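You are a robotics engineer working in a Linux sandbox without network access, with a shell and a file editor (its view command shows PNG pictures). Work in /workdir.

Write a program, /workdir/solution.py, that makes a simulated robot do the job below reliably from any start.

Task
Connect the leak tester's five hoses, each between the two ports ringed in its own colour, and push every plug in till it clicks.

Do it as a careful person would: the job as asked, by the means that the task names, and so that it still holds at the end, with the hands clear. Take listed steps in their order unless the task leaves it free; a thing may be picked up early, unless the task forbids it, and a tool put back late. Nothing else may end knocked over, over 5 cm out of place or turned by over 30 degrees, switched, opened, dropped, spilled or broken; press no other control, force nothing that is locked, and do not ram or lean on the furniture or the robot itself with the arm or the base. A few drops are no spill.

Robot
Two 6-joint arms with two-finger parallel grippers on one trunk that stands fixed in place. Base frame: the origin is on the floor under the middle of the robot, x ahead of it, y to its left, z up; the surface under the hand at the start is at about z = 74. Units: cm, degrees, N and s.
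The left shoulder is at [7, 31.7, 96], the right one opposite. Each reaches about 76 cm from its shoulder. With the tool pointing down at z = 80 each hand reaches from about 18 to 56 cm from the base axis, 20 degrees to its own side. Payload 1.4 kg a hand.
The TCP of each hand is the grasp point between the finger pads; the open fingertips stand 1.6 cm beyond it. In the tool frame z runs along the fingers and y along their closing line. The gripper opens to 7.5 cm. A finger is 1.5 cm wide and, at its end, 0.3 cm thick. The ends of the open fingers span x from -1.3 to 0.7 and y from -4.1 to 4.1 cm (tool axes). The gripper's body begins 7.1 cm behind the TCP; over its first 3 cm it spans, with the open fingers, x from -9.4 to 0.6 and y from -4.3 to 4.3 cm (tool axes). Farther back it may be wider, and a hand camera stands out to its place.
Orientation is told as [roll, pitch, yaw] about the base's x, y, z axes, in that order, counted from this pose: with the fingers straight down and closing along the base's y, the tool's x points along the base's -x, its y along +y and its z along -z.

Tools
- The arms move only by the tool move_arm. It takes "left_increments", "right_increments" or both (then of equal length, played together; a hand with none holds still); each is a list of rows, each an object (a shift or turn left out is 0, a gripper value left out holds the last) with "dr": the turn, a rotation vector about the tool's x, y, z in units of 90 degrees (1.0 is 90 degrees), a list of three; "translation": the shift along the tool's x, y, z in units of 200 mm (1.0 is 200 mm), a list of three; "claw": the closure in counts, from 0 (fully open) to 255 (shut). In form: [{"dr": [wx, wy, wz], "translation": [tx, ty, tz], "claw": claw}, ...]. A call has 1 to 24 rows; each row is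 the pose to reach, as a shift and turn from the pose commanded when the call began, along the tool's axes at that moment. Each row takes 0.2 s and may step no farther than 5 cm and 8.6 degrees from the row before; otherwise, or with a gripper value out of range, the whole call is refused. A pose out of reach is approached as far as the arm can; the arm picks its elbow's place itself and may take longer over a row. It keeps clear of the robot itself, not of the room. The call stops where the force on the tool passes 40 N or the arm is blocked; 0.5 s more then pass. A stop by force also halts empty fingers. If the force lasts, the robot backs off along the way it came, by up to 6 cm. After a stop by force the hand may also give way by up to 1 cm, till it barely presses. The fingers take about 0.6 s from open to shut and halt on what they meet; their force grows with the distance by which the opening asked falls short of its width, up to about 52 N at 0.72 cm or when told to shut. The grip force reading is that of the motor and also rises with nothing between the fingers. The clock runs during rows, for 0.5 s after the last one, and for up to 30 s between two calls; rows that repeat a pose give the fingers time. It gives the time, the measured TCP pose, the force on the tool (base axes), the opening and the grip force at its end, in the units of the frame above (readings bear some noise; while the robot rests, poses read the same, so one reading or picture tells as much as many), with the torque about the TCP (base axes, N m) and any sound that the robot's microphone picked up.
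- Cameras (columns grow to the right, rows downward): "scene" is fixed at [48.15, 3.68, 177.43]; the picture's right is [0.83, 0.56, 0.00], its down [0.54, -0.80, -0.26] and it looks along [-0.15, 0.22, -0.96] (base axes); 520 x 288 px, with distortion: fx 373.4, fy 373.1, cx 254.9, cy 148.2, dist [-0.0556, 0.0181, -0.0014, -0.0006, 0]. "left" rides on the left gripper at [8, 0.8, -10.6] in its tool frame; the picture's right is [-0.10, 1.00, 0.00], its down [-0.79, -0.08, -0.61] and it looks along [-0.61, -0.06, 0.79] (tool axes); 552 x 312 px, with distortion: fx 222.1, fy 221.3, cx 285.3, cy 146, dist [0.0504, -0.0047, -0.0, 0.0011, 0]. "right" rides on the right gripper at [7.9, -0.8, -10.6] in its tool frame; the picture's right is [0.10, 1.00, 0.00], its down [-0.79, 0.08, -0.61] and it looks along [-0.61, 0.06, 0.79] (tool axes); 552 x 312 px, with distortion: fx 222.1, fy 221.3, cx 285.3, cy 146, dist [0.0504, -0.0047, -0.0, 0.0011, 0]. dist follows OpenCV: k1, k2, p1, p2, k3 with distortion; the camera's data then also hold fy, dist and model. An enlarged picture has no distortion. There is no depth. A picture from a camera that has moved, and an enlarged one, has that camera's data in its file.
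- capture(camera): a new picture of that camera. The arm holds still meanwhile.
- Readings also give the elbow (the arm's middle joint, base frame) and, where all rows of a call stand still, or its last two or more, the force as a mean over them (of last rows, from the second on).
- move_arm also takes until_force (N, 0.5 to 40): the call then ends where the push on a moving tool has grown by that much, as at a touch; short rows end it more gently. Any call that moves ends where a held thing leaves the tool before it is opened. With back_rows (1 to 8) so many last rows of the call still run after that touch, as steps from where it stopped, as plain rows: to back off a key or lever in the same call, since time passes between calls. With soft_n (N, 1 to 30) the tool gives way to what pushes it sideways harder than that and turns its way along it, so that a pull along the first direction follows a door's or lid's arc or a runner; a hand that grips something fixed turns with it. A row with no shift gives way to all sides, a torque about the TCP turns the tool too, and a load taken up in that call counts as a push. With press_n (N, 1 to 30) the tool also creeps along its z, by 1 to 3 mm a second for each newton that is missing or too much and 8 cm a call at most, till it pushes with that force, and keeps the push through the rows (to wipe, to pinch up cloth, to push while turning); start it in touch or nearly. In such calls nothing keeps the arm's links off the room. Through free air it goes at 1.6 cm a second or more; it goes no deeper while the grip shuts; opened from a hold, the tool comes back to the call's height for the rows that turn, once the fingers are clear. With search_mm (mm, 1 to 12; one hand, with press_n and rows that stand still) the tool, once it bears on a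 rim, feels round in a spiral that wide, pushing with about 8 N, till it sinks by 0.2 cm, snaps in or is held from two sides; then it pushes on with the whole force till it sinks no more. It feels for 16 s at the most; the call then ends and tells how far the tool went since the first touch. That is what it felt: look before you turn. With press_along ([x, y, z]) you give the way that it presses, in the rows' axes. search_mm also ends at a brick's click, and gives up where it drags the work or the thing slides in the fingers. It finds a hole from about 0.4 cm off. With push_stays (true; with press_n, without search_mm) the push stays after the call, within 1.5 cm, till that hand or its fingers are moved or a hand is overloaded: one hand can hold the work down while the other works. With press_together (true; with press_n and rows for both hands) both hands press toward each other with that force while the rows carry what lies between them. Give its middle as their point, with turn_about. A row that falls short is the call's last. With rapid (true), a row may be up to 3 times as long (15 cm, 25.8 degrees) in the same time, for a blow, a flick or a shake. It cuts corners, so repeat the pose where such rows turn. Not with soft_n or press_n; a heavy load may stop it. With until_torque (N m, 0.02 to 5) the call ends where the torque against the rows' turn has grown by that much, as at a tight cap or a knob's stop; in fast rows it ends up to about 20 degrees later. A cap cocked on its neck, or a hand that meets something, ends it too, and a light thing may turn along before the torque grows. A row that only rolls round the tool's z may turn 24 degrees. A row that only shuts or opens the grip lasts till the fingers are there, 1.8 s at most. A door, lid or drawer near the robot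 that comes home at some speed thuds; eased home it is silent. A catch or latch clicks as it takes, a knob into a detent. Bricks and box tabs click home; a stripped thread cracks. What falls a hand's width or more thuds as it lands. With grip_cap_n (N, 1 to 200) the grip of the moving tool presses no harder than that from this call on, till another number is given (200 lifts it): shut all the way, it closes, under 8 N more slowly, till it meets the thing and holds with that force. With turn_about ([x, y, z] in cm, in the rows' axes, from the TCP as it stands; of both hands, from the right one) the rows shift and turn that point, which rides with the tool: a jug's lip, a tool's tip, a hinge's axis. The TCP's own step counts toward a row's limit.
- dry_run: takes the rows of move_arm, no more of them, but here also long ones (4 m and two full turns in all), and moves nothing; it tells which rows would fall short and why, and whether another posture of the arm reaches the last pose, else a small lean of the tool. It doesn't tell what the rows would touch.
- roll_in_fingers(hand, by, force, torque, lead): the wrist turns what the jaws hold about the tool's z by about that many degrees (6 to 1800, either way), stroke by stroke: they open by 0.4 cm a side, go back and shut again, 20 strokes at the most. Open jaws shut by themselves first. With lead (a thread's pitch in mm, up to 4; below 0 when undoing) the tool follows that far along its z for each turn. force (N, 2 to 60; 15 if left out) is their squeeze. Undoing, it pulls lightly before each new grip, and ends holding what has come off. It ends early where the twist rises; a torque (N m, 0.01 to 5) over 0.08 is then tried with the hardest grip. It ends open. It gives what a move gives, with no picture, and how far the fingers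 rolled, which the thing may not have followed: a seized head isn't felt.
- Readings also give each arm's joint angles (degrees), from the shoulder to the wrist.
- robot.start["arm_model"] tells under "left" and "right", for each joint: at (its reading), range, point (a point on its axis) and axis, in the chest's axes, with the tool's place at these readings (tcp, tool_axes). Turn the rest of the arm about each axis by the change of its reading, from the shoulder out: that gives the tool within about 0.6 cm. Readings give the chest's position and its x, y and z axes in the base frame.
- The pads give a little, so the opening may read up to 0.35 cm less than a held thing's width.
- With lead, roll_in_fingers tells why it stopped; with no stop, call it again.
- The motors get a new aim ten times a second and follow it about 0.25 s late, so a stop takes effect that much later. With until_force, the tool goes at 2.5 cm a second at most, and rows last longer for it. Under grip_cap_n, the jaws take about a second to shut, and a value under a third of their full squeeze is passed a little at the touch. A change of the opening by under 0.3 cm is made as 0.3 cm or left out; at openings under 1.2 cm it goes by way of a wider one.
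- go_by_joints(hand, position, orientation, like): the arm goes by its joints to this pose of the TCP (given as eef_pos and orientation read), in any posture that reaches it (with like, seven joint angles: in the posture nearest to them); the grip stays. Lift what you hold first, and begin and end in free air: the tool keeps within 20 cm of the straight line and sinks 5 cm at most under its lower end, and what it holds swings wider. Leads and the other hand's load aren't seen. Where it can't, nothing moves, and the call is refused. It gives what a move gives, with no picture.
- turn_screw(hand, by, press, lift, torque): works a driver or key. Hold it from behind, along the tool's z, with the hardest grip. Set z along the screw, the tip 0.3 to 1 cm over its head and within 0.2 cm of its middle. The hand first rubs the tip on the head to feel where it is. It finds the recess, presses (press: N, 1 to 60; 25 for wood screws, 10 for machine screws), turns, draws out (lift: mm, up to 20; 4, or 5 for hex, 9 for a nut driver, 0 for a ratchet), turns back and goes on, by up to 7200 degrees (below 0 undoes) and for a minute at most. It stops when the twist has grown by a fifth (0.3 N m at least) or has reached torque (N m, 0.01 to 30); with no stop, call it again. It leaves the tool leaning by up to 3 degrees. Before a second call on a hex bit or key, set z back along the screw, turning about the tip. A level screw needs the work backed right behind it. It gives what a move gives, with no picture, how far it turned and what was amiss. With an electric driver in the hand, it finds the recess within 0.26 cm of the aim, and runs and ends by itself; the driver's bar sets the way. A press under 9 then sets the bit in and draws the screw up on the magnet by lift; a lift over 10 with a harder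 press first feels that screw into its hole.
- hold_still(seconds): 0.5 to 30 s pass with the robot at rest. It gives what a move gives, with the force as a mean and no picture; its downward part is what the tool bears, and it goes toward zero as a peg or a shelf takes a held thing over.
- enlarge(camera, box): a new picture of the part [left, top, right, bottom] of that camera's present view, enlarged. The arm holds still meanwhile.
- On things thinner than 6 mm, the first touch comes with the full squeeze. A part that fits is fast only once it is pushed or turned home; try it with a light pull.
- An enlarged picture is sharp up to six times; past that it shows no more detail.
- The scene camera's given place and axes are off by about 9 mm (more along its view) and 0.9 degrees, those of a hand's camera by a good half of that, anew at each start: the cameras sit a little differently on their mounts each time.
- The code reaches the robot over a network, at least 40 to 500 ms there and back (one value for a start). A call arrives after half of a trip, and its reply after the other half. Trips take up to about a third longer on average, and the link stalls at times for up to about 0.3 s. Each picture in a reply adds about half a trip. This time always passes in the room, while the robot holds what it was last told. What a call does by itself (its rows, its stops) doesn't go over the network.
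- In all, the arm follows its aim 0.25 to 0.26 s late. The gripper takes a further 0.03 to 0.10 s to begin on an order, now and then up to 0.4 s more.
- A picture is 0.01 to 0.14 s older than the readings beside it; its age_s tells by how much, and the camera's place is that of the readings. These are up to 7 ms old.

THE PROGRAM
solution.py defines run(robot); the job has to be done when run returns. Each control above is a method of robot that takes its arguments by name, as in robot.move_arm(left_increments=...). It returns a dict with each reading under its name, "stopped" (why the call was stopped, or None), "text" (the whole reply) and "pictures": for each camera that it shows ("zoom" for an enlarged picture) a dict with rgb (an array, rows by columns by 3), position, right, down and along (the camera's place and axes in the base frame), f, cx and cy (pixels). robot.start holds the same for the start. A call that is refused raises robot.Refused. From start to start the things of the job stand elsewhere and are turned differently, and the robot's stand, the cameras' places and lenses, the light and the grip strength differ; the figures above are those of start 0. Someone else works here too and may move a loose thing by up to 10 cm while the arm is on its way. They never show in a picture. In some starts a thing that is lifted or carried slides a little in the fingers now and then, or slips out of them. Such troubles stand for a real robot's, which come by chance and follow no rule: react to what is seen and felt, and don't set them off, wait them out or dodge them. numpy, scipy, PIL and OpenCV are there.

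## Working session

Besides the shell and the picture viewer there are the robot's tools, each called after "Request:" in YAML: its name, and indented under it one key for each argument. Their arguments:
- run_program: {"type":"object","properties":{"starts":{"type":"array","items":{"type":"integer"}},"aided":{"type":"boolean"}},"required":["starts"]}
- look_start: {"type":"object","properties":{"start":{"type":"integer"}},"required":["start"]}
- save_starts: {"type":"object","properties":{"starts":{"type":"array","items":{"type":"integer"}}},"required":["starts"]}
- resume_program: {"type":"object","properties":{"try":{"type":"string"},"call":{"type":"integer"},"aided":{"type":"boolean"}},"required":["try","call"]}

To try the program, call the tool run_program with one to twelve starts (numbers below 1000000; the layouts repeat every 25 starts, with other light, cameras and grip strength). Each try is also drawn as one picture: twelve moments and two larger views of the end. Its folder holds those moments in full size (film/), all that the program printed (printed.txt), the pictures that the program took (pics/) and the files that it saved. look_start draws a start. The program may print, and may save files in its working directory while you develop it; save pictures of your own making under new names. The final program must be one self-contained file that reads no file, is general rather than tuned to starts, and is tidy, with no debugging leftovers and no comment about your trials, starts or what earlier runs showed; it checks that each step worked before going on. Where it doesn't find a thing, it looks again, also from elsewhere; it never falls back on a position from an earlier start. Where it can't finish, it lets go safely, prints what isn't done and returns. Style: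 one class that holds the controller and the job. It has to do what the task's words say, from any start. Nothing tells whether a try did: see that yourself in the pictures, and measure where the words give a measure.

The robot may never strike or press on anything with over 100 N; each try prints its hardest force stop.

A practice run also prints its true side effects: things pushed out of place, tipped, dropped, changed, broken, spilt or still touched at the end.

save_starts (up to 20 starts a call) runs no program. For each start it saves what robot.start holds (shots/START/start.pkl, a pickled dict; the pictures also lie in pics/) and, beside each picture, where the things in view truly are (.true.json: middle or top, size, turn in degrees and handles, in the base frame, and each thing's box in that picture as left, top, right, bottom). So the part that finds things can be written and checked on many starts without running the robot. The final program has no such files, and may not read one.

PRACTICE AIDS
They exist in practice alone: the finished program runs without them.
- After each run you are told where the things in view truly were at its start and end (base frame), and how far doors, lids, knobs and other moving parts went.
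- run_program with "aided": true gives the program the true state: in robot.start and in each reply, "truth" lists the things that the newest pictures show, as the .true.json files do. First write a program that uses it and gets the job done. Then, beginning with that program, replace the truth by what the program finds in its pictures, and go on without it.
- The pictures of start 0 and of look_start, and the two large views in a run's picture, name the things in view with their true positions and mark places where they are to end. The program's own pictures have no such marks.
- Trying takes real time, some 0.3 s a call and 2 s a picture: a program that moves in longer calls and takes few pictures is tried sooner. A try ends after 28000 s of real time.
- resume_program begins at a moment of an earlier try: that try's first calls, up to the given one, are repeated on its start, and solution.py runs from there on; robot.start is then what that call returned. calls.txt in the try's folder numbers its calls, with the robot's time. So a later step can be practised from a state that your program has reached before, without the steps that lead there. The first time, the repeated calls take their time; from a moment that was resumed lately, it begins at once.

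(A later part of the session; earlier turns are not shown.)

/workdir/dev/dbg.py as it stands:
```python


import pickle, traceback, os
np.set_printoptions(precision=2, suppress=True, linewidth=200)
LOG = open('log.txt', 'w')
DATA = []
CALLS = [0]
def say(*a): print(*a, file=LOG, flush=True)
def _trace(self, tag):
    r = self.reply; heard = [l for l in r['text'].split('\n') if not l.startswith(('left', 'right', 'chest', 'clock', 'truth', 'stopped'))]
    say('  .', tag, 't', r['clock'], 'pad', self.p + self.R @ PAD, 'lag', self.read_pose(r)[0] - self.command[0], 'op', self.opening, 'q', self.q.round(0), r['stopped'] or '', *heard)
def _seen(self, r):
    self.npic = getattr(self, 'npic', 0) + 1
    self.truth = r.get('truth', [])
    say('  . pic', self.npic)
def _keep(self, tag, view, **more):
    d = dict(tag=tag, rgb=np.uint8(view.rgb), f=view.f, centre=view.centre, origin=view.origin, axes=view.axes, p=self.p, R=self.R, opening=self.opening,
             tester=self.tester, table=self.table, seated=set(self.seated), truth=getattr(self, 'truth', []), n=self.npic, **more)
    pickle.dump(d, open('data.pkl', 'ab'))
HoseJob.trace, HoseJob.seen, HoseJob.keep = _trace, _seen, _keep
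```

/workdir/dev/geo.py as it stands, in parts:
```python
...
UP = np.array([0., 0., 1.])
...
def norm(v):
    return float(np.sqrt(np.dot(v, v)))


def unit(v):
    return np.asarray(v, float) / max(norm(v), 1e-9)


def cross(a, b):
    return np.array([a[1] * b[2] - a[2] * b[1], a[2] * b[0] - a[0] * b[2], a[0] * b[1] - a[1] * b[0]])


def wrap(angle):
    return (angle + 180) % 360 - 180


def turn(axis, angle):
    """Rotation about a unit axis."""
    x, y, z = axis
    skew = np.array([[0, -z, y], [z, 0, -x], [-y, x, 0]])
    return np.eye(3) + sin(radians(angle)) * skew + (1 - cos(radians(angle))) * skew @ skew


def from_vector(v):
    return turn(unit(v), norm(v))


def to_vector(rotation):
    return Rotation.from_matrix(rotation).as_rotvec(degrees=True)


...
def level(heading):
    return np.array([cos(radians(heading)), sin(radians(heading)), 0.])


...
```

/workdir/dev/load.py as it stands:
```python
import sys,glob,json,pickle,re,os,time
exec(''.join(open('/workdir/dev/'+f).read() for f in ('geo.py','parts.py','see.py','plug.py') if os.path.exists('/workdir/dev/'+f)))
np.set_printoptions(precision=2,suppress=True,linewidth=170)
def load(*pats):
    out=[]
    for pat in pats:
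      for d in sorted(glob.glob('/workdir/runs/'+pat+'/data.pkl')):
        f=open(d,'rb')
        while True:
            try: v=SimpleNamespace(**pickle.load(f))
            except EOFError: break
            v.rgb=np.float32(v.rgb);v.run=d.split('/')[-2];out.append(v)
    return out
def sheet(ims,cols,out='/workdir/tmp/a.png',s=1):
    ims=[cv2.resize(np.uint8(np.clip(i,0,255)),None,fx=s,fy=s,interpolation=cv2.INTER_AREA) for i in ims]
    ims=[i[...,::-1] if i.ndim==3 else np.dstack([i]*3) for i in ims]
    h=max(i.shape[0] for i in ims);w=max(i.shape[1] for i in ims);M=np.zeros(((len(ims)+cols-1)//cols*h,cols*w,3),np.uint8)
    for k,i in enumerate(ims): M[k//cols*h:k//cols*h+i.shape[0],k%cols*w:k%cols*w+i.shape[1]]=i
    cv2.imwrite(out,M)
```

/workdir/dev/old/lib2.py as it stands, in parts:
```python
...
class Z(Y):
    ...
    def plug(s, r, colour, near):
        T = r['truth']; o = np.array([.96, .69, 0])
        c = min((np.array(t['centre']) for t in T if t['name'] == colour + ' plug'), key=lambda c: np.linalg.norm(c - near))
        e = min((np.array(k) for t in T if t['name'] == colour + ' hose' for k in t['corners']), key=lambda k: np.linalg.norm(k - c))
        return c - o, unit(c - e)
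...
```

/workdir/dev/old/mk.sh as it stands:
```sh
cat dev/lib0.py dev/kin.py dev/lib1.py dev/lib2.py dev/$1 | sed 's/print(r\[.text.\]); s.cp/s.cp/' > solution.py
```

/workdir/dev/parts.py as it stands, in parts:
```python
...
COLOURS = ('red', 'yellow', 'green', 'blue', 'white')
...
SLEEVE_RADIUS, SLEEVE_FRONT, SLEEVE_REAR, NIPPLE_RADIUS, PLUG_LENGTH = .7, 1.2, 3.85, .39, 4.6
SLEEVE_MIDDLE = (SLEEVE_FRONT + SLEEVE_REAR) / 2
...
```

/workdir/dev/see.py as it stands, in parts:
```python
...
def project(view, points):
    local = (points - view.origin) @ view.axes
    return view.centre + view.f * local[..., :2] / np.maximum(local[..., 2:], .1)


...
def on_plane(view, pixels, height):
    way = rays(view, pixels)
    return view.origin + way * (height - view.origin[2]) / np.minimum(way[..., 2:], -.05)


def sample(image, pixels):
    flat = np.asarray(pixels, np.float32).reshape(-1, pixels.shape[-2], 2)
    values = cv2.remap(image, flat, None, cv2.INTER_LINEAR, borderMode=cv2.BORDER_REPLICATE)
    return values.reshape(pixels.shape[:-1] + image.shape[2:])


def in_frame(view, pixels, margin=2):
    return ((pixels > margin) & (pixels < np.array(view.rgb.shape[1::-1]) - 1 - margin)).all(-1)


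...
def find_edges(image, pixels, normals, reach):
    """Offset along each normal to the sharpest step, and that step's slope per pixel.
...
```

```bash
cd /workdir/dev && cat > plug.py <<'E'


def ramp(value, none, full):
    return np.clip((value - none) / (full - none), 0, 1)


def likeness(view, colour):
    """How surely each pixel of a white-balanced view has a hose's colour, from 0 to 1."""
    hue, saturation, value = cv2.split(cv2.cvtColor(cv2.GaussianBlur(view.rgb, (0, 0), .8) / 255, cv2.COLOR_RGB2HSV))
    if colour == 'white':
        sure = ramp(saturation, .115, .045) * ramp(value / np.median(value), .5, .75)
    else:
        middle, spread = dict(red=(0, 14), yellow=(47, 9), green=(135, 35), blue=(218, 22))[colour]
        sure = ramp(saturation, .22, .48) * ramp(np.abs(wrap(hue - middle)), spread + 8, spread) * ramp(value, .05, .12)
    return np.float32(sure)


def spot_sleeves(view, sure, height):
    """Pixels at the middles of blobs that are about as thick as a plug's sleeve at a height."""
    depth = cv2.distanceTransform(np.uint8(sure > .5), cv2.DIST_L2, cv2.DIST_MASK_PRECISE) - .5
    pixels = np.stack(np.meshgrid(np.arange(sure.shape[1]), np.arange(sure.shape[0])), -1)
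    away = (on_plane(view, pixels, height) - view.origin) @ view.axes[:, 2]
    radius = depth * away / view.f
    labels, count = ndimage.label(radius > .64 * SLEEVE_RADIUS)
    spots = []
    for k, box in enumerate(ndimage.find_objects(labels)):
        core = np.where(labels[box] == k + 1, radius[box], 0)
        extent = np.hypot(*core.shape) * away[box].mean() / view.f
        if .72 * SLEEVE_RADIUS < core.max() < 1.9 * SLEEVE_RADIUS and extent < 9:
            weight = np.maximum(core - .75 * core.max(), 0)[..., None]
            spots.append((pixels[box] * weight).sum((0, 1)) / weight.sum())
    return spots


def score_plugs(view, sure, middles, axes):
    """How well plugs with these sleeve middles and tip directions suit a view: 1.5 at best."""
    to_camera = view.origin - middles
    side = np.cross(axes, to_camera)
    side /= np.linalg.norm(side, axis=1)[:, None] + 1e-9
    bulge = np.cross(side, axes) * -np.sign((axes * to_camera).sum(1))[:, None]

    def shown(places):
        places = np.array(places, float)
        points = middles[:, None] + places @ np.stack([axes, side, bulge], 1)
        return sample(sure, project(view, points))

    inside = shown([(s, t, 0) for s in (-1.05, -.5, 0, .5, 1.05) for t in (-.5, 0, .5)]
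                   + [(s * 1.15, t, s * .3) for s in (-1, 1) for t in (-.42, .42)])
    outside = shown([(s, t, 0) for s in (-1.1, -.4, .4, 1.1) for t in (-.95, .95)]
                    + [(s * 1.6, t, s * .5) for s in (-1, 1) for t in (-.62, .62)] * 2)
    hose = shown([(s, t, 0) for s in (-2.5, -3, -3.5) for t in (-.25, 0, .25)]).reshape(-1, 3, 3).max(2)
    ahead = shown([(s, 0, .3) for s in (3, 3.5)])
    return inside.mean(1) - outside.mean(1) + .5 * (hose.mean(1) - ahead.mean(1))


def directions(dips, step=10):
    return np.array([level(h) * cos(radians(dip)) - UP * sin(radians(dip)) for dip in dips for h in range(0, 360, step)])


def resting_height(axes):
    """Height of the sleeve's middle over a level floor that the plug touches."""
    down, flat = np.abs(axes[..., 2]), np.hypot(axes[..., 0], axes[..., 1])
    return np.maximum(SLEEVE_MIDDLE * down + NIPPLE_RADIUS * flat, (SLEEVE_MIDDLE - SLEEVE_FRONT) * down + SLEEVE_RADIUS * flat)


def spot_plugs(view, colour, table, dips=(0,)):
    """Score, sleeve middle and tip direction of the plugs that a view seems to show resting on the table."""
    sure = likeness(view, colour)
    axes = np.repeat(directions(dips), 3, 0)
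    slides = np.resize([-.3, 0, .3], len(axes))[:, None] * axes
    found = []
    for pixel in spot_sleeves(view, sure, table + 1):
        middles = on_plane(view, pixel, table + resting_height(axes)[:, None]) + slides
        scores = score_plugs(view, sure, middles, axes)
        best = np.argmax(scores)
        if scores[best] > .85 and in_frame(view, pixel, 6):
            found.append((scores[best], middles[best], axes[best]))
    return sorted(found, key=lambda plug: -plug[0])


def plug_axes(axis):
    """Rows: the tip direction and two directions across it."""
    across = unit(cross(axis, UP if abs(axis[2]) < .8 else level(0)))
    return np.array([axis, across, cross(axis, across)])


def sleeve_outline(view, middle, axis, count=56):
    """Points of the sleeve's outline in the plug's own axes, their pixels and their outward normals."""
    half = SLEEVE_MIDDLE - SLEEVE_FRONT
    around = np.linspace(0, 2 * np.pi, 48, endpoint=False)
    rims = np.concatenate([np.c_[np.full(48, s * (half - inset)), radius * np.cos(around), radius * np.sin(around)]
                           for s in (-1, 1) for inset, radius in ((0, SLEEVE_RADIUS - .1), (.1, SLEEVE_RADIUS))])
    pixels = project(view, middle + rims @ plug_axes(axis))
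    hull = cv2.convexHull(np.float32(pixels), returnPoints=False).ravel()
    hull = np.r_[hull, hull[0]]
    edges = np.diff(pixels[hull], axis=0)
    lengths = np.linalg.norm(edges, axis=1) + 1e-9
    along = np.r_[0, np.cumsum(lengths)]
    stations = (np.arange(count) + .5) / count * along[-1]
    k = np.searchsorted(along, stations) - 1
    local = rims[hull[k]] + (rims[hull[k + 1]] - rims[hull[k]]) * ((stations - along[k]) / lengths[k])[:, None]
    normals = edges[k][:, ::-1] * [1, -1] / lengths[k, None]
    outline = project(view, middle + local @ plug_axes(axis))
    return local, outline, normals * np.sign(((outline - outline.mean(0)) * normals).sum())


def fit_plug(views, images, middle, axis, reaches, prior, play=0.):
    """Fits the sleeve's outline to edges. Gives its middle, its tip direction and the share of the outline found.

    prior(middle, axis) gives further weighted misses; each view may be off by about play cm.
    """
    share = 0.
    for reach in reaches:
        own, marks = plug_axes(axis), []
        for view, image in zip(views, images):
            local, pixels, normals = sleeve_outline(view, middle, axis)
            scale = view.f / ((middle - view.origin) @ view.axes[:, 2])
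            offsets, slopes = find_edges(image, pixels, normals, max(reach * scale, 1.5))
            side = own @ unit(cross(axis, view.origin - middle))
            near_end = local[:, 0] * (axis @ (view.origin - middle)) > 0
            hidden = (np.abs(local @ side) < .45) & (near_end | (image.ndim == 2))
            weight = ramp(slopes, *((.02, .1) if image.ndim == 2 else (2, 8))) * in_frame(view, pixels)
            marks.append((view, local[~hidden], (pixels + normals * offsets[:, None])[~hidden], normals[~hidden], weight[~hidden], scale))

        def posed(x):
            return middle + x[:3], own @ from_vector(x[3] * own[1] + x[4] * own[2]).T

        def gaps(x):
            place, axes = posed(x)
            return [((project(view, place + local @ axes) - edge) * normals).sum(1) / scale + play * normals @ x[5 + 2 * k:7 + 2 * k]
                    for k, (view, local, edge, normals, _, scale) in enumerate(marks)]

        def misses(x):
            place, axes = posed(x)
            fits = [np.arcsinh(gap / noise) * mark[4] for gap, mark in zip(gaps(x), marks)]
            return np.concatenate([np.sign(f) * np.sqrt(2 * np.log1p(f * f / 2)) for f in fits] + [x[5:], prior(place, axes[0])])

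        noise = max(reach / 4, .02)
        x = least_squares(misses, np.zeros(5 + 2 * len(views)), x_scale=[.1] * 3 + [3] * 2 + [1] * 2 * len(views), max_nfev=12).x
        share = np.mean([np.mean((np.abs(gap) < .05 + .7 / mark[5]) * (mark[4] > .3)) for gap, mark in zip(gaps(x), marks)])
        middle, axis = posed(x)[0], posed(x)[1][0]
    return middle, axis, share
E
cd ..; cat > tmp/t3.py <<'E'
exec(open('/workdir/dev/load.py').read())
D=load('024*','025*');G={}
for v in D: G.setdefault(v.run,[]).append(np.median(v.rgb.reshape(-1,3),0))
ims=[];E=[]
for run in G:
    m=np.median([g/g[0] for g in G[run]],0)*np.exp([0,.05,.16]);gain=np.float32(m.min()/m)
    rows=[]
    for v in D:
        if v.run!=run: continue
        v.rgb=v.rgb*gain;im=v.rgb.copy();bad=False
        for c in COLOURS:
            t0=time.time();F=spot_plugs(v,c,v.table)
            T=[np.array(t['centre']) for t in v.truth if t['name']==c+' plug']
            H=[np.array(t['centre']) for t in v.truth if t['name']==c+' hose'][0]
            for s,mid,a in F:
                mid,a,sh=fit_plug([v],[likeness(v,c)],mid,a,(.35,.15),lambda m,a:np.r_[(m[2]-v.table-.7)/.1,a[2]/.05])
                ce=mid+a*(SLEEVE_MIDDLE-2.3);t=min(T,key=lambda t:norm(t-ce));ok=norm(t-ce)<3 and a@(t-H)>0
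                if ok: rows.append((ce,t,s,sh,v.tag=='close'))
                else: print(run,v.n,c,'FALSE',round(s,2),round(sh,2),ce,a);bad=True
                cv2.polylines(im,[np.int32(sleeve_outline(v,mid,a)[1]*16)],True,(255,0,255),1,cv2.LINE_AA,4)
            for t in T:
                if in_frame(v,project(v,t-[.9,0,0]),22) and not any(norm(f[1]-t)<3 for f in F): print(run,v.n,c,'missed',project(v,t));bad=True
        if bad: ims.append(im)
    A=np.array([r[0] for r in rows]);B=np.array([r[1] for r in rows])
    f=lambda x:(A@turn(UP,x[2]).T+[x[0],x[1],0]-B)[:,:2].ravel();s=least_squares(f,np.zeros(3));e=s.fun.reshape(-1,2);cl=np.array([r[4] for r in rows])
    print(run,len(rows),s.x,'rms',e[~cl].std(0),e[cl].std(0),'score',np.percentile([r[2] for r in rows],[0,20,50]),'share',np.percentile([r[3] for r in rows],[0,20,50]))
sheet(ims[:12],4,s=.85)
E
time python3 tmp/t3.py
```

```text
024_start8 15 blue FALSE 1.24 0.63 [  90.2  -109.29   74.82] [-0.57  0.82 -0.03]
024_start8 17 white FALSE 0.94 0.67 [79.77 47.84 74.81] [ 0.03 -1.   -0.01]
024_start8 19 yellow FALSE 1.31 0.49 [ 71.85 -52.53  74.88] [0.02 1.   0.02]
024_start8 21 [ 0.21 -0.61  0.12] rms [0.18 0.11] [0.22 0.13] score [1.22 1.41 1.49] share [0.55 0.73 0.98]
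025_start11 14 white FALSE 1.12 0.79 [73.32 36.28 74.77] [ 0.01 -1.   -0.05]
025_start11 16 red FALSE 1.28 0.4 [ 67.31 -20.18  74.84] [ 0.14 -0.99 -0.  ]
025_start11 16 red missed [276.56 202.57]
025_start11 16 blue missed [274.28 118.67]
025_start11 17 blue missed [272.43  59.88]
025_start11 18 [ 0.67 -0.21  0.17] rms [0.83 0.2 ] [1.79 0.71] score [1.   1.32 1.5 ] share [0.52 0.65 0.99]
025_start14 13 blue FALSE 0.89 0.41 [ 80.59 -30.36  74.64] [-0.73  0.68 -0.  ]
025_start14 16 [-0.88 -0.62 -0.28] rms [0.12 0.3 ] [0.11 0.07] score [1.36 1.45 1.49] share [0.48 0.72 0.98]
025_start16 13 white FALSE 0.85 0.69 [61.4  -9.74 74.78] [-1. -0.  0.]
025_start16 20 red FALSE 1.34 0.51 [61.48 29.68 74.71] [-0.01  1.   -0.01]
025_start16 19 [ 0.72 -0.24 -0.07] rms [0.18 0.25] [0.13 0.2 ] score [1.36 1.43 1.5 ] share [0.7  0.89 1.  ]
025_start20 16 red FALSE 1.46 0.5 [67.15 14.33 74.72] [0.03 1.   0.03]
025_start20 16 red missed [397.85 183.43]
025_start20 16 blue FALSE 1.48 1.0 [57.53 11.41 74.8 ] [0.   1.   0.05]
025_start20 16 blue missed [440.25 118.83]
025_start20 16 white FALSE 1.46 0.84 [78.83  2.67 74.74] [-0.13  0.99  0.01]
025_start20 16 white missed [270.01 208.01]
025_start20 12 [ 0.65  0.38 -0.2 ] rms [1.28 0.48] [0.73 1.46] score [1.43 1.49 1.5 ] share [0.5  0.62 0.92]
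025_start22 11 yellow FALSE 1.33 0.41 [43.29  4.22 74.84] [0.25 0.97 0.01]
025_start22 16 red FALSE 1.38 0.67 [53.9  28.4  74.74] [-0.19  0.98  0.  ]
025_start22 17 yellow missed [179.87 304.22]
025_start22 18 [-0.18  0.17 -0.15] rms [0.22 0.35] [0.1  0.36] score [1.43 1.5  1.5 ] share [0.55 0.72 0.98]
025_start3 15 white FALSE 1.46 0.96 [59.39 35.14 74.49] [0.18 0.98 0.  ]
025_start3 19 red missed [267.3  303.64]
025_start3 21 [-0.84 -0.08 -0.2 ] rms [0.11 0.23] [0.41 0.23] score [1.35 1.45 1.5 ] share [0.43 0.86 0.95]
025_start9 14 white missed [330.35 149.02]
025_start9 19 white missed [276.93 153.48]
025_start9 20 white missed [227.82 306.2 ]
025_start9 20 [-0.12 -0.04  0.24] rms [0.15 0.25] [0.14 0.17] score [1.05 1.43 1.5 ] share [0.28 0.75 0.91]
real	0m6.983s
user	0m6.220s
sys	0m1.231s
```

View /workdir/tmp/a.png

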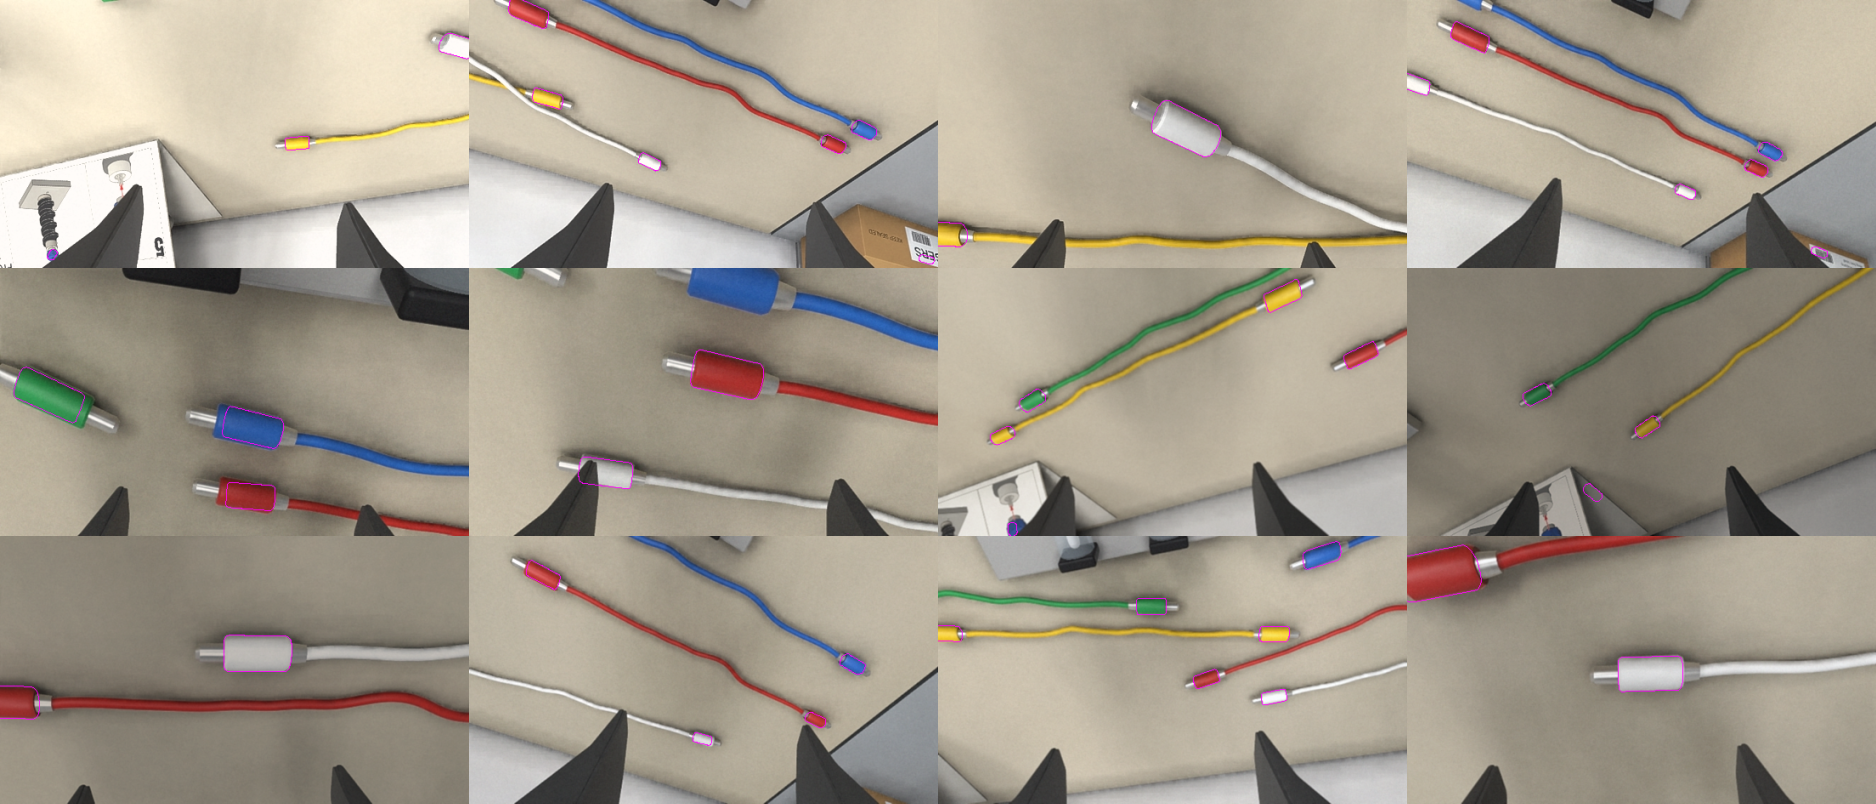

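```bash
cd /workdir; grep -B3 -A2 'pic 16' runs/025_start11/log.txt runs/025_start20/log.txt | cut -c1-200; cat > tmp/t2.py <<'E'
exec(open('/workdir/dev/load.py').read())
for v in load('025_start11','025_start20'):
    print(v.run,v.n,v.R.T@(v.origin-v.p),to_vector(v.R.T@v.axes))
E
python3 tmp/t2.py; tail -12 runs/025_start11/calls.txt; grep -h -o '"age_s": [0-9.]*' runs/025_start11/pics/*.json | tr '\n' ' '
```

```text
runs/025_start11/log.txt-  . pic 15
runs/025_start11/log.txt-no pose white plug
runs/025_start11/log.txt-  . drive t 53.6 pad [ 60.05 -21.84  82.55] lag [ 0.62 -0.05  1.01] op 7.49 q [ 9. 66. 34. 58. 91.  2.] 
runs/025_start11/log.txt:  . pic 16
runs/025_start11/log.txt-  . drive t 55.4 pad [ 60.66 -21.51  78.62] lag [-0.89 -0.39 -2.47] op 7.49 q [ 9. 62. 51. 41. 91.  2.] 
runs/025_start11/log.txt-  . drive t 57.1 pad [ 61.56 -21.29  80.92] lag [-0.31 -0.37 -1.27] op 7.49 q [ 9. 60. 51. 41. 91.  2.] 
--
runs/025_start20/log.txt-  . drive t 56.7 pad [ 49.06 -32.59  98.1 ] lag [0.14 0.04 0.25] op 7.5 q [-4. 31. 60. 69. 91.  2.] 
runs/025_start20/log.txt-  . pic 15
runs/025_start20/log.txt-  . drive t 59.7 pad [50.78 -9.62 99.27] lag [1.09 0.67 1.44] op 7.5 q [24. 48. 29. 79. 91.  3.] 
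runs/025_start20/log.txt:  . pic 16
runs/025_start20/log.txt-  . drive t 64.5 pad [ 53.32 -64.91  86.27] lag [ 0.49 -0.15  1.31] op 7.5 q [-36.  64.  32.  52.  91.   2.] 
runs/025_start20/log.txt-  . pic 17
025_start11 12 [  7.58  -0.91 -10.81] [-30.7  -27.9   81.09]
025_start11 13 [  7.59  -0.91 -10.78] [-30.61 -27.78  81.11]
025_start11 14 [  7.61  -0.93 -10.73] [-30.52 -27.7   81.15]
025_start11 15 [  7.56  -0.91 -10.85] [-30.82 -27.98  81.09]
025_start11 16 [  7.46  -0.88 -10.97] [-30.98 -28.14  81.02]
025_start11 17 [  7.56  -0.95 -10.77] [-30.72 -27.74  81.06]
025_start20 14 [  8.12  -0.69 -11.91] [-30.66 -27.78  80.98]
025_start20 15 [  8.09  -0.66 -11.9 ] [-30.75 -27.77  81.  ]
025_start20 16 [  8.21  -0.66 -11.09] [-30.07 -27.17  81.18]
025_start20 17 [  8.53  -0.74 -11.73] [-29.75 -26.71  81.26]
025_start20 18 [  8.54  -0.75 -11.72] [-29.51 -26.36  81.39]
025_start20 19 [  7.94  -0.71 -12.04] [-31.28 -28.25  80.93]
32 43.9 s move_arm
33 44.0 s enlarge
34 46.3 s move_arm
35 46.4 s enlarge
36 50.1 s move_arm
37 50.2 s enlarge
38 53.6 s move_arm
39 53.7 s enlarge
40 55.4 s move_arm
41 56.2 s go_by_joints
42 57.1 s move_arm
43 57.2 s enlarge
"age_s": 0.017 "age_s": 0.029 "age_s": 0.043 "age_s": 0.027 "age_s": 0.024 "age_s": 0.04 "age_s": 0.032 "age_s": 0.038 "age_s": 0.041 "age_s": 0.025 "age_s": 0.032 "age_s": 0.025 "age_s": 0.019 "age_s": 0.046 "age_s": 0.033 "age_s": 0.02 "age_s": 0.047 "age_s": 0.046 "age_s": 0.022 "age_s": 0.034 
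```

```bash
cd /workdir; ls; ls dev; wc -l dev/*.py; cat dev/mk.sh; cat dev/geo.py dev/parts.py
```

```text
__pycache__
dev
pics
runs
shots
solution.py
start0
tmp
core.py
dbg.py
geo.py
load.py
m.py
mk.sh
old
parts.py
plug.py
see.py
v.sh
x1.py
x2.py
x3.py
  288 dev/core.py
   20 dev/dbg.py
  128 dev/geo.py
   19 dev/load.py
   15 dev/m.py
   45 dev/parts.py
  142 dev/plug.py
  137 dev/see.py
   27 dev/x1.py
   51 dev/x2.py
   18 dev/x3.py
  890 total
cd /workdir/dev; cat geo.py parts.py see.py $( [ -f plug.py ] && echo plug.py ) core.py $( [ -f job.py ] && echo job.py ) dbg.py $1 > ../solution.py; python3 -m py_compile ../solution.py
"""Connects the five hoses of a leak tester, each between the two ports of its colour.

Lengths are in cm, angles in degrees, forces in N. A hand's attitude is told by
its heading (the way that its camera side faces), its tilt (fingers towards the
heading) and its roll (fingers to the side).
"""
from itertools import product
from math import acos, asin, atan2, cos, degrees, radians, sin
from types import SimpleNamespace

import cv2
import numpy as np
from scipy import ndimage
from scipy.optimize import least_squares
from scipy.spatial.transform import Rotation

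UP = np.array([0., 0., 1.])
TOOL_DOWN = np.diag([-1., 1., -1.])


# ---------------------------------------------------------------- geometry

def norm(v):
    return float(np.sqrt(np.dot(v, v)))


def unit(v):
    return np.asarray(v, float) / max(norm(v), 1e-9)


def cross(a, b):
    return np.array([a[1] * b[2] - a[2] * b[1], a[2] * b[0] - a[0] * b[2], a[0] * b[1] - a[1] * b[0]])


def wrap(angle):
    return (angle + 180) % 360 - 180


def turn(axis, angle):
    """Rotation about a unit axis."""
    x, y, z = axis
    skew = np.array([[0, -z, y], [z, 0, -x], [-y, x, 0]])
    return np.eye(3) + sin(radians(angle)) * skew + (1 - cos(radians(angle))) * skew @ skew


def from_vector(v):
    return turn(unit(v), norm(v))


def to_vector(rotation):
    return Rotation.from_matrix(rotation).as_rotvec(degrees=True)


def orthonormal(columns):
    u, _, v = np.linalg.svd(np.array(columns, float).T)
    return u @ v


def swing(axis, a, b):
    """Signed angle about an axis from a to b."""
    return degrees(atan2(axis @ cross(a, b), a @ b - (a @ axis) * (b @ axis)))


def level(heading):
    return np.array([cos(radians(heading)), sin(radians(heading)), 0.])


def bearing(v):
    return degrees(atan2(v[1], v[0]))


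def attitude(heading, tilt=0., roll=0.):
    """Tool axes; the roll is about the level line of the heading."""
    ahead = level(heading)
    upright = np.stack([ahead, cross(-UP, ahead), -UP], 1)
    return turn(ahead, roll) @ upright @ turn((0, 1, 0), tilt)


# -------------------------------------------------------------- kinematics

def make_arm(model, chest):
    """Geometry of one arm at the joint readings of its model."""
    joints = [j for j, axis in enumerate(model['axis']) if any(axis)]
    at, limits, points, axes = (np.array(model[key], float)[joints] for key in ('at', 'range', 'point', 'axis'))
    axes /= np.linalg.norm(axes, axis=1)[:, None]
    points += chest
    upper, fore = points[2] - points[1], points[3] - points[2]
    bend = swing(axes[1], upper, fore)
    limits[2, 0] = at[2] - bend + 6
    return SimpleNamespace(at=at, limits=limits, points=points, axes=axes, upper=upper, fore=fore, bend=bend,
                           wrist=points[5] + axes[5] * ((points[4] - points[5]) @ axes[5]),
                           tcp=np.array(model['tcp']) + chest, tool=orthonormal(model['tool_axes']))


def forward(arm, q):
    """TCP, tool axes, joint axes and points on them at the joint angles q."""
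    rotation, shift, axes, points = np.eye(3), np.zeros(3), [], []
    for axis, point, angle in zip(arm.axes, arm.points, q - arm.at):
        axes.append(rotation @ axis)
        points.append(rotation @ point + shift)
        rotation = rotation @ turn(axis, angle)
        shift = points[-1] - rotation @ point
    return rotation @ arm.tcp + shift, rotation @ arm.tool, np.array(axes), np.array(points)


def inverse(arm, p, R):
    """Joint angles for a pose; out of reach, the elbow comes out straight."""
    axes, points, pitch_axis = arm.axes, arm.points, arm.axes[1]
    whole = R @ arm.tool.T
    wrist = p + whole @ (arm.wrist - arm.tcp)
    pan = swing(axes[0], arm.wrist - points[0], wrist - points[0])
    undo = turn(axes[0], -pan)
    wrist, whole = points[0] + undo @ (wrist - points[0]), undo @ whole
    last = whole @ axes[5]
    side = degrees(asin(np.clip(last @ pitch_axis, -1, 1)) - asin(axes[5] @ pitch_axis))
    side *= np.sign(pitch_axis @ cross(axes[4], axes[5]))
    pitch = swing(pitch_axis, turn(axes[4], side) @ axes[5], last)
    lead = turn(pitch_axis, pitch)
    spin = swing(axes[5], arm.tool[:, 0], (lead @ turn(axes[4], side)).T @ whole @ arm.tool[:, 0])
    span = wrist - lead @ (arm.wrist - points[3]) - points[1]
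    a, b = norm(arm.upper), norm(arm.fore)
    elbow = degrees(acos(np.clip((span @ span - a * a - b * b) / (2 * a * b), -1, 1))) - arm.bend
    shoulder = swing(pitch_axis, arm.upper + turn(pitch_axis, elbow) @ arm.fore, span)
    return wrap(arm.at + [pan, shoulder, elbow, pitch - shoulder - elbow, side, spin])


def joint_margin(arm, q):
    return float(np.minimum(q - arm.limits[:, 0], arm.limits[:, 1] - q).min())


# ------------------------------------------------------ the things and the hand

COLOURS = ('red', 'yellow', 'green', 'blue', 'white')
MANIFOLD, BLOCKS = 0, 1

# The tester's frame starts at the middle port of the manifold; x runs towards the blocks.
PITCH = 7.
PORTS = {(row, k): np.array([7.5 * row, PITCH * (k - 2), 1. * row]) for row in (MANIFOLD, BLOCKS) for k in range(5)}
RING_RADIUS = 1.61
PORT_HEIGHT = 4.6
CHAMBER_RADIUS, CHAMBER_AXIS, CAP_FACE = 1.4, -2., 20.1
# Boxes: x from, x to, y from, y to, top.
TESTER_BOXES = np.array([(-3, 20.6, -21.8, 18.2, -3.4), (-2.2, 2.2, -21.8, 17.5, 0)]
                        + [(5.3, 9.7, y - 2.2, y + 2.2, 1) for y in PITCH * np.arange(-2, 3)]
                        + [(9.7, CAP_FACE, y - 1.4, y + 1.4, -.6) for y in PITCH * np.arange(-2, 3)])
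SHELF_BOX = np.array([(-30, 16., -43.2, 43.2, 86.)])

# Places on a plug are told by their distance from its tip.
SLEEVE_RADIUS, SLEEVE_FRONT, SLEEVE_REAR, NIPPLE_RADIUS, PLUG_LENGTH = .7, 1.2, 3.85, .39, 4.6
SLEEVE_MIDDLE = (SLEEVE_FRONT + SLEEVE_REAR) / 2
GRIP_PLACE = 2.9
PAD = np.array([-.3, 0, 1.])

NOMINAL_TABLE = 74.
JOINT_STIFFNESS = np.array([80., 80, 80, 10, 10, 10])
JOINT_FRICTION = np.array([.28, .6, .38, .18, .32, .3])


def hand_points(opening):
    """Points on the fingers, the gripper's body and the camera, in tool axes."""
    points = [(x, side * (opening / 2 + thick), 1.6 - back)
              for back in (0, .7, 1.5, 2.5, 4, 6) for x in (-.9 - .9 * back, -.3 - .4 * back, .4)
              for thick in (0, .3 + .34 * back) for side in (-1, 1)]
    points += product((-9.4, -6, -3, .6), (-4.3, 0, 4.3), (-7.1, -10.1))
    points += product((6.5, 9.5), (-2, 2), (-9, -12))
    return np.array(points)


def tops(boxes, points, margin):
    """Height of the highest box under each point."""
    x, y = points[:, :1], points[:, 1:2]
    over = (x > boxes[:, 0] - margin) & (x < boxes[:, 1] + margin) & (y > boxes[:, 2] - margin) & (y < boxes[:, 3] + margin)
    return np.where(over, boxes[:, 4], -np.inf).max(1)
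```

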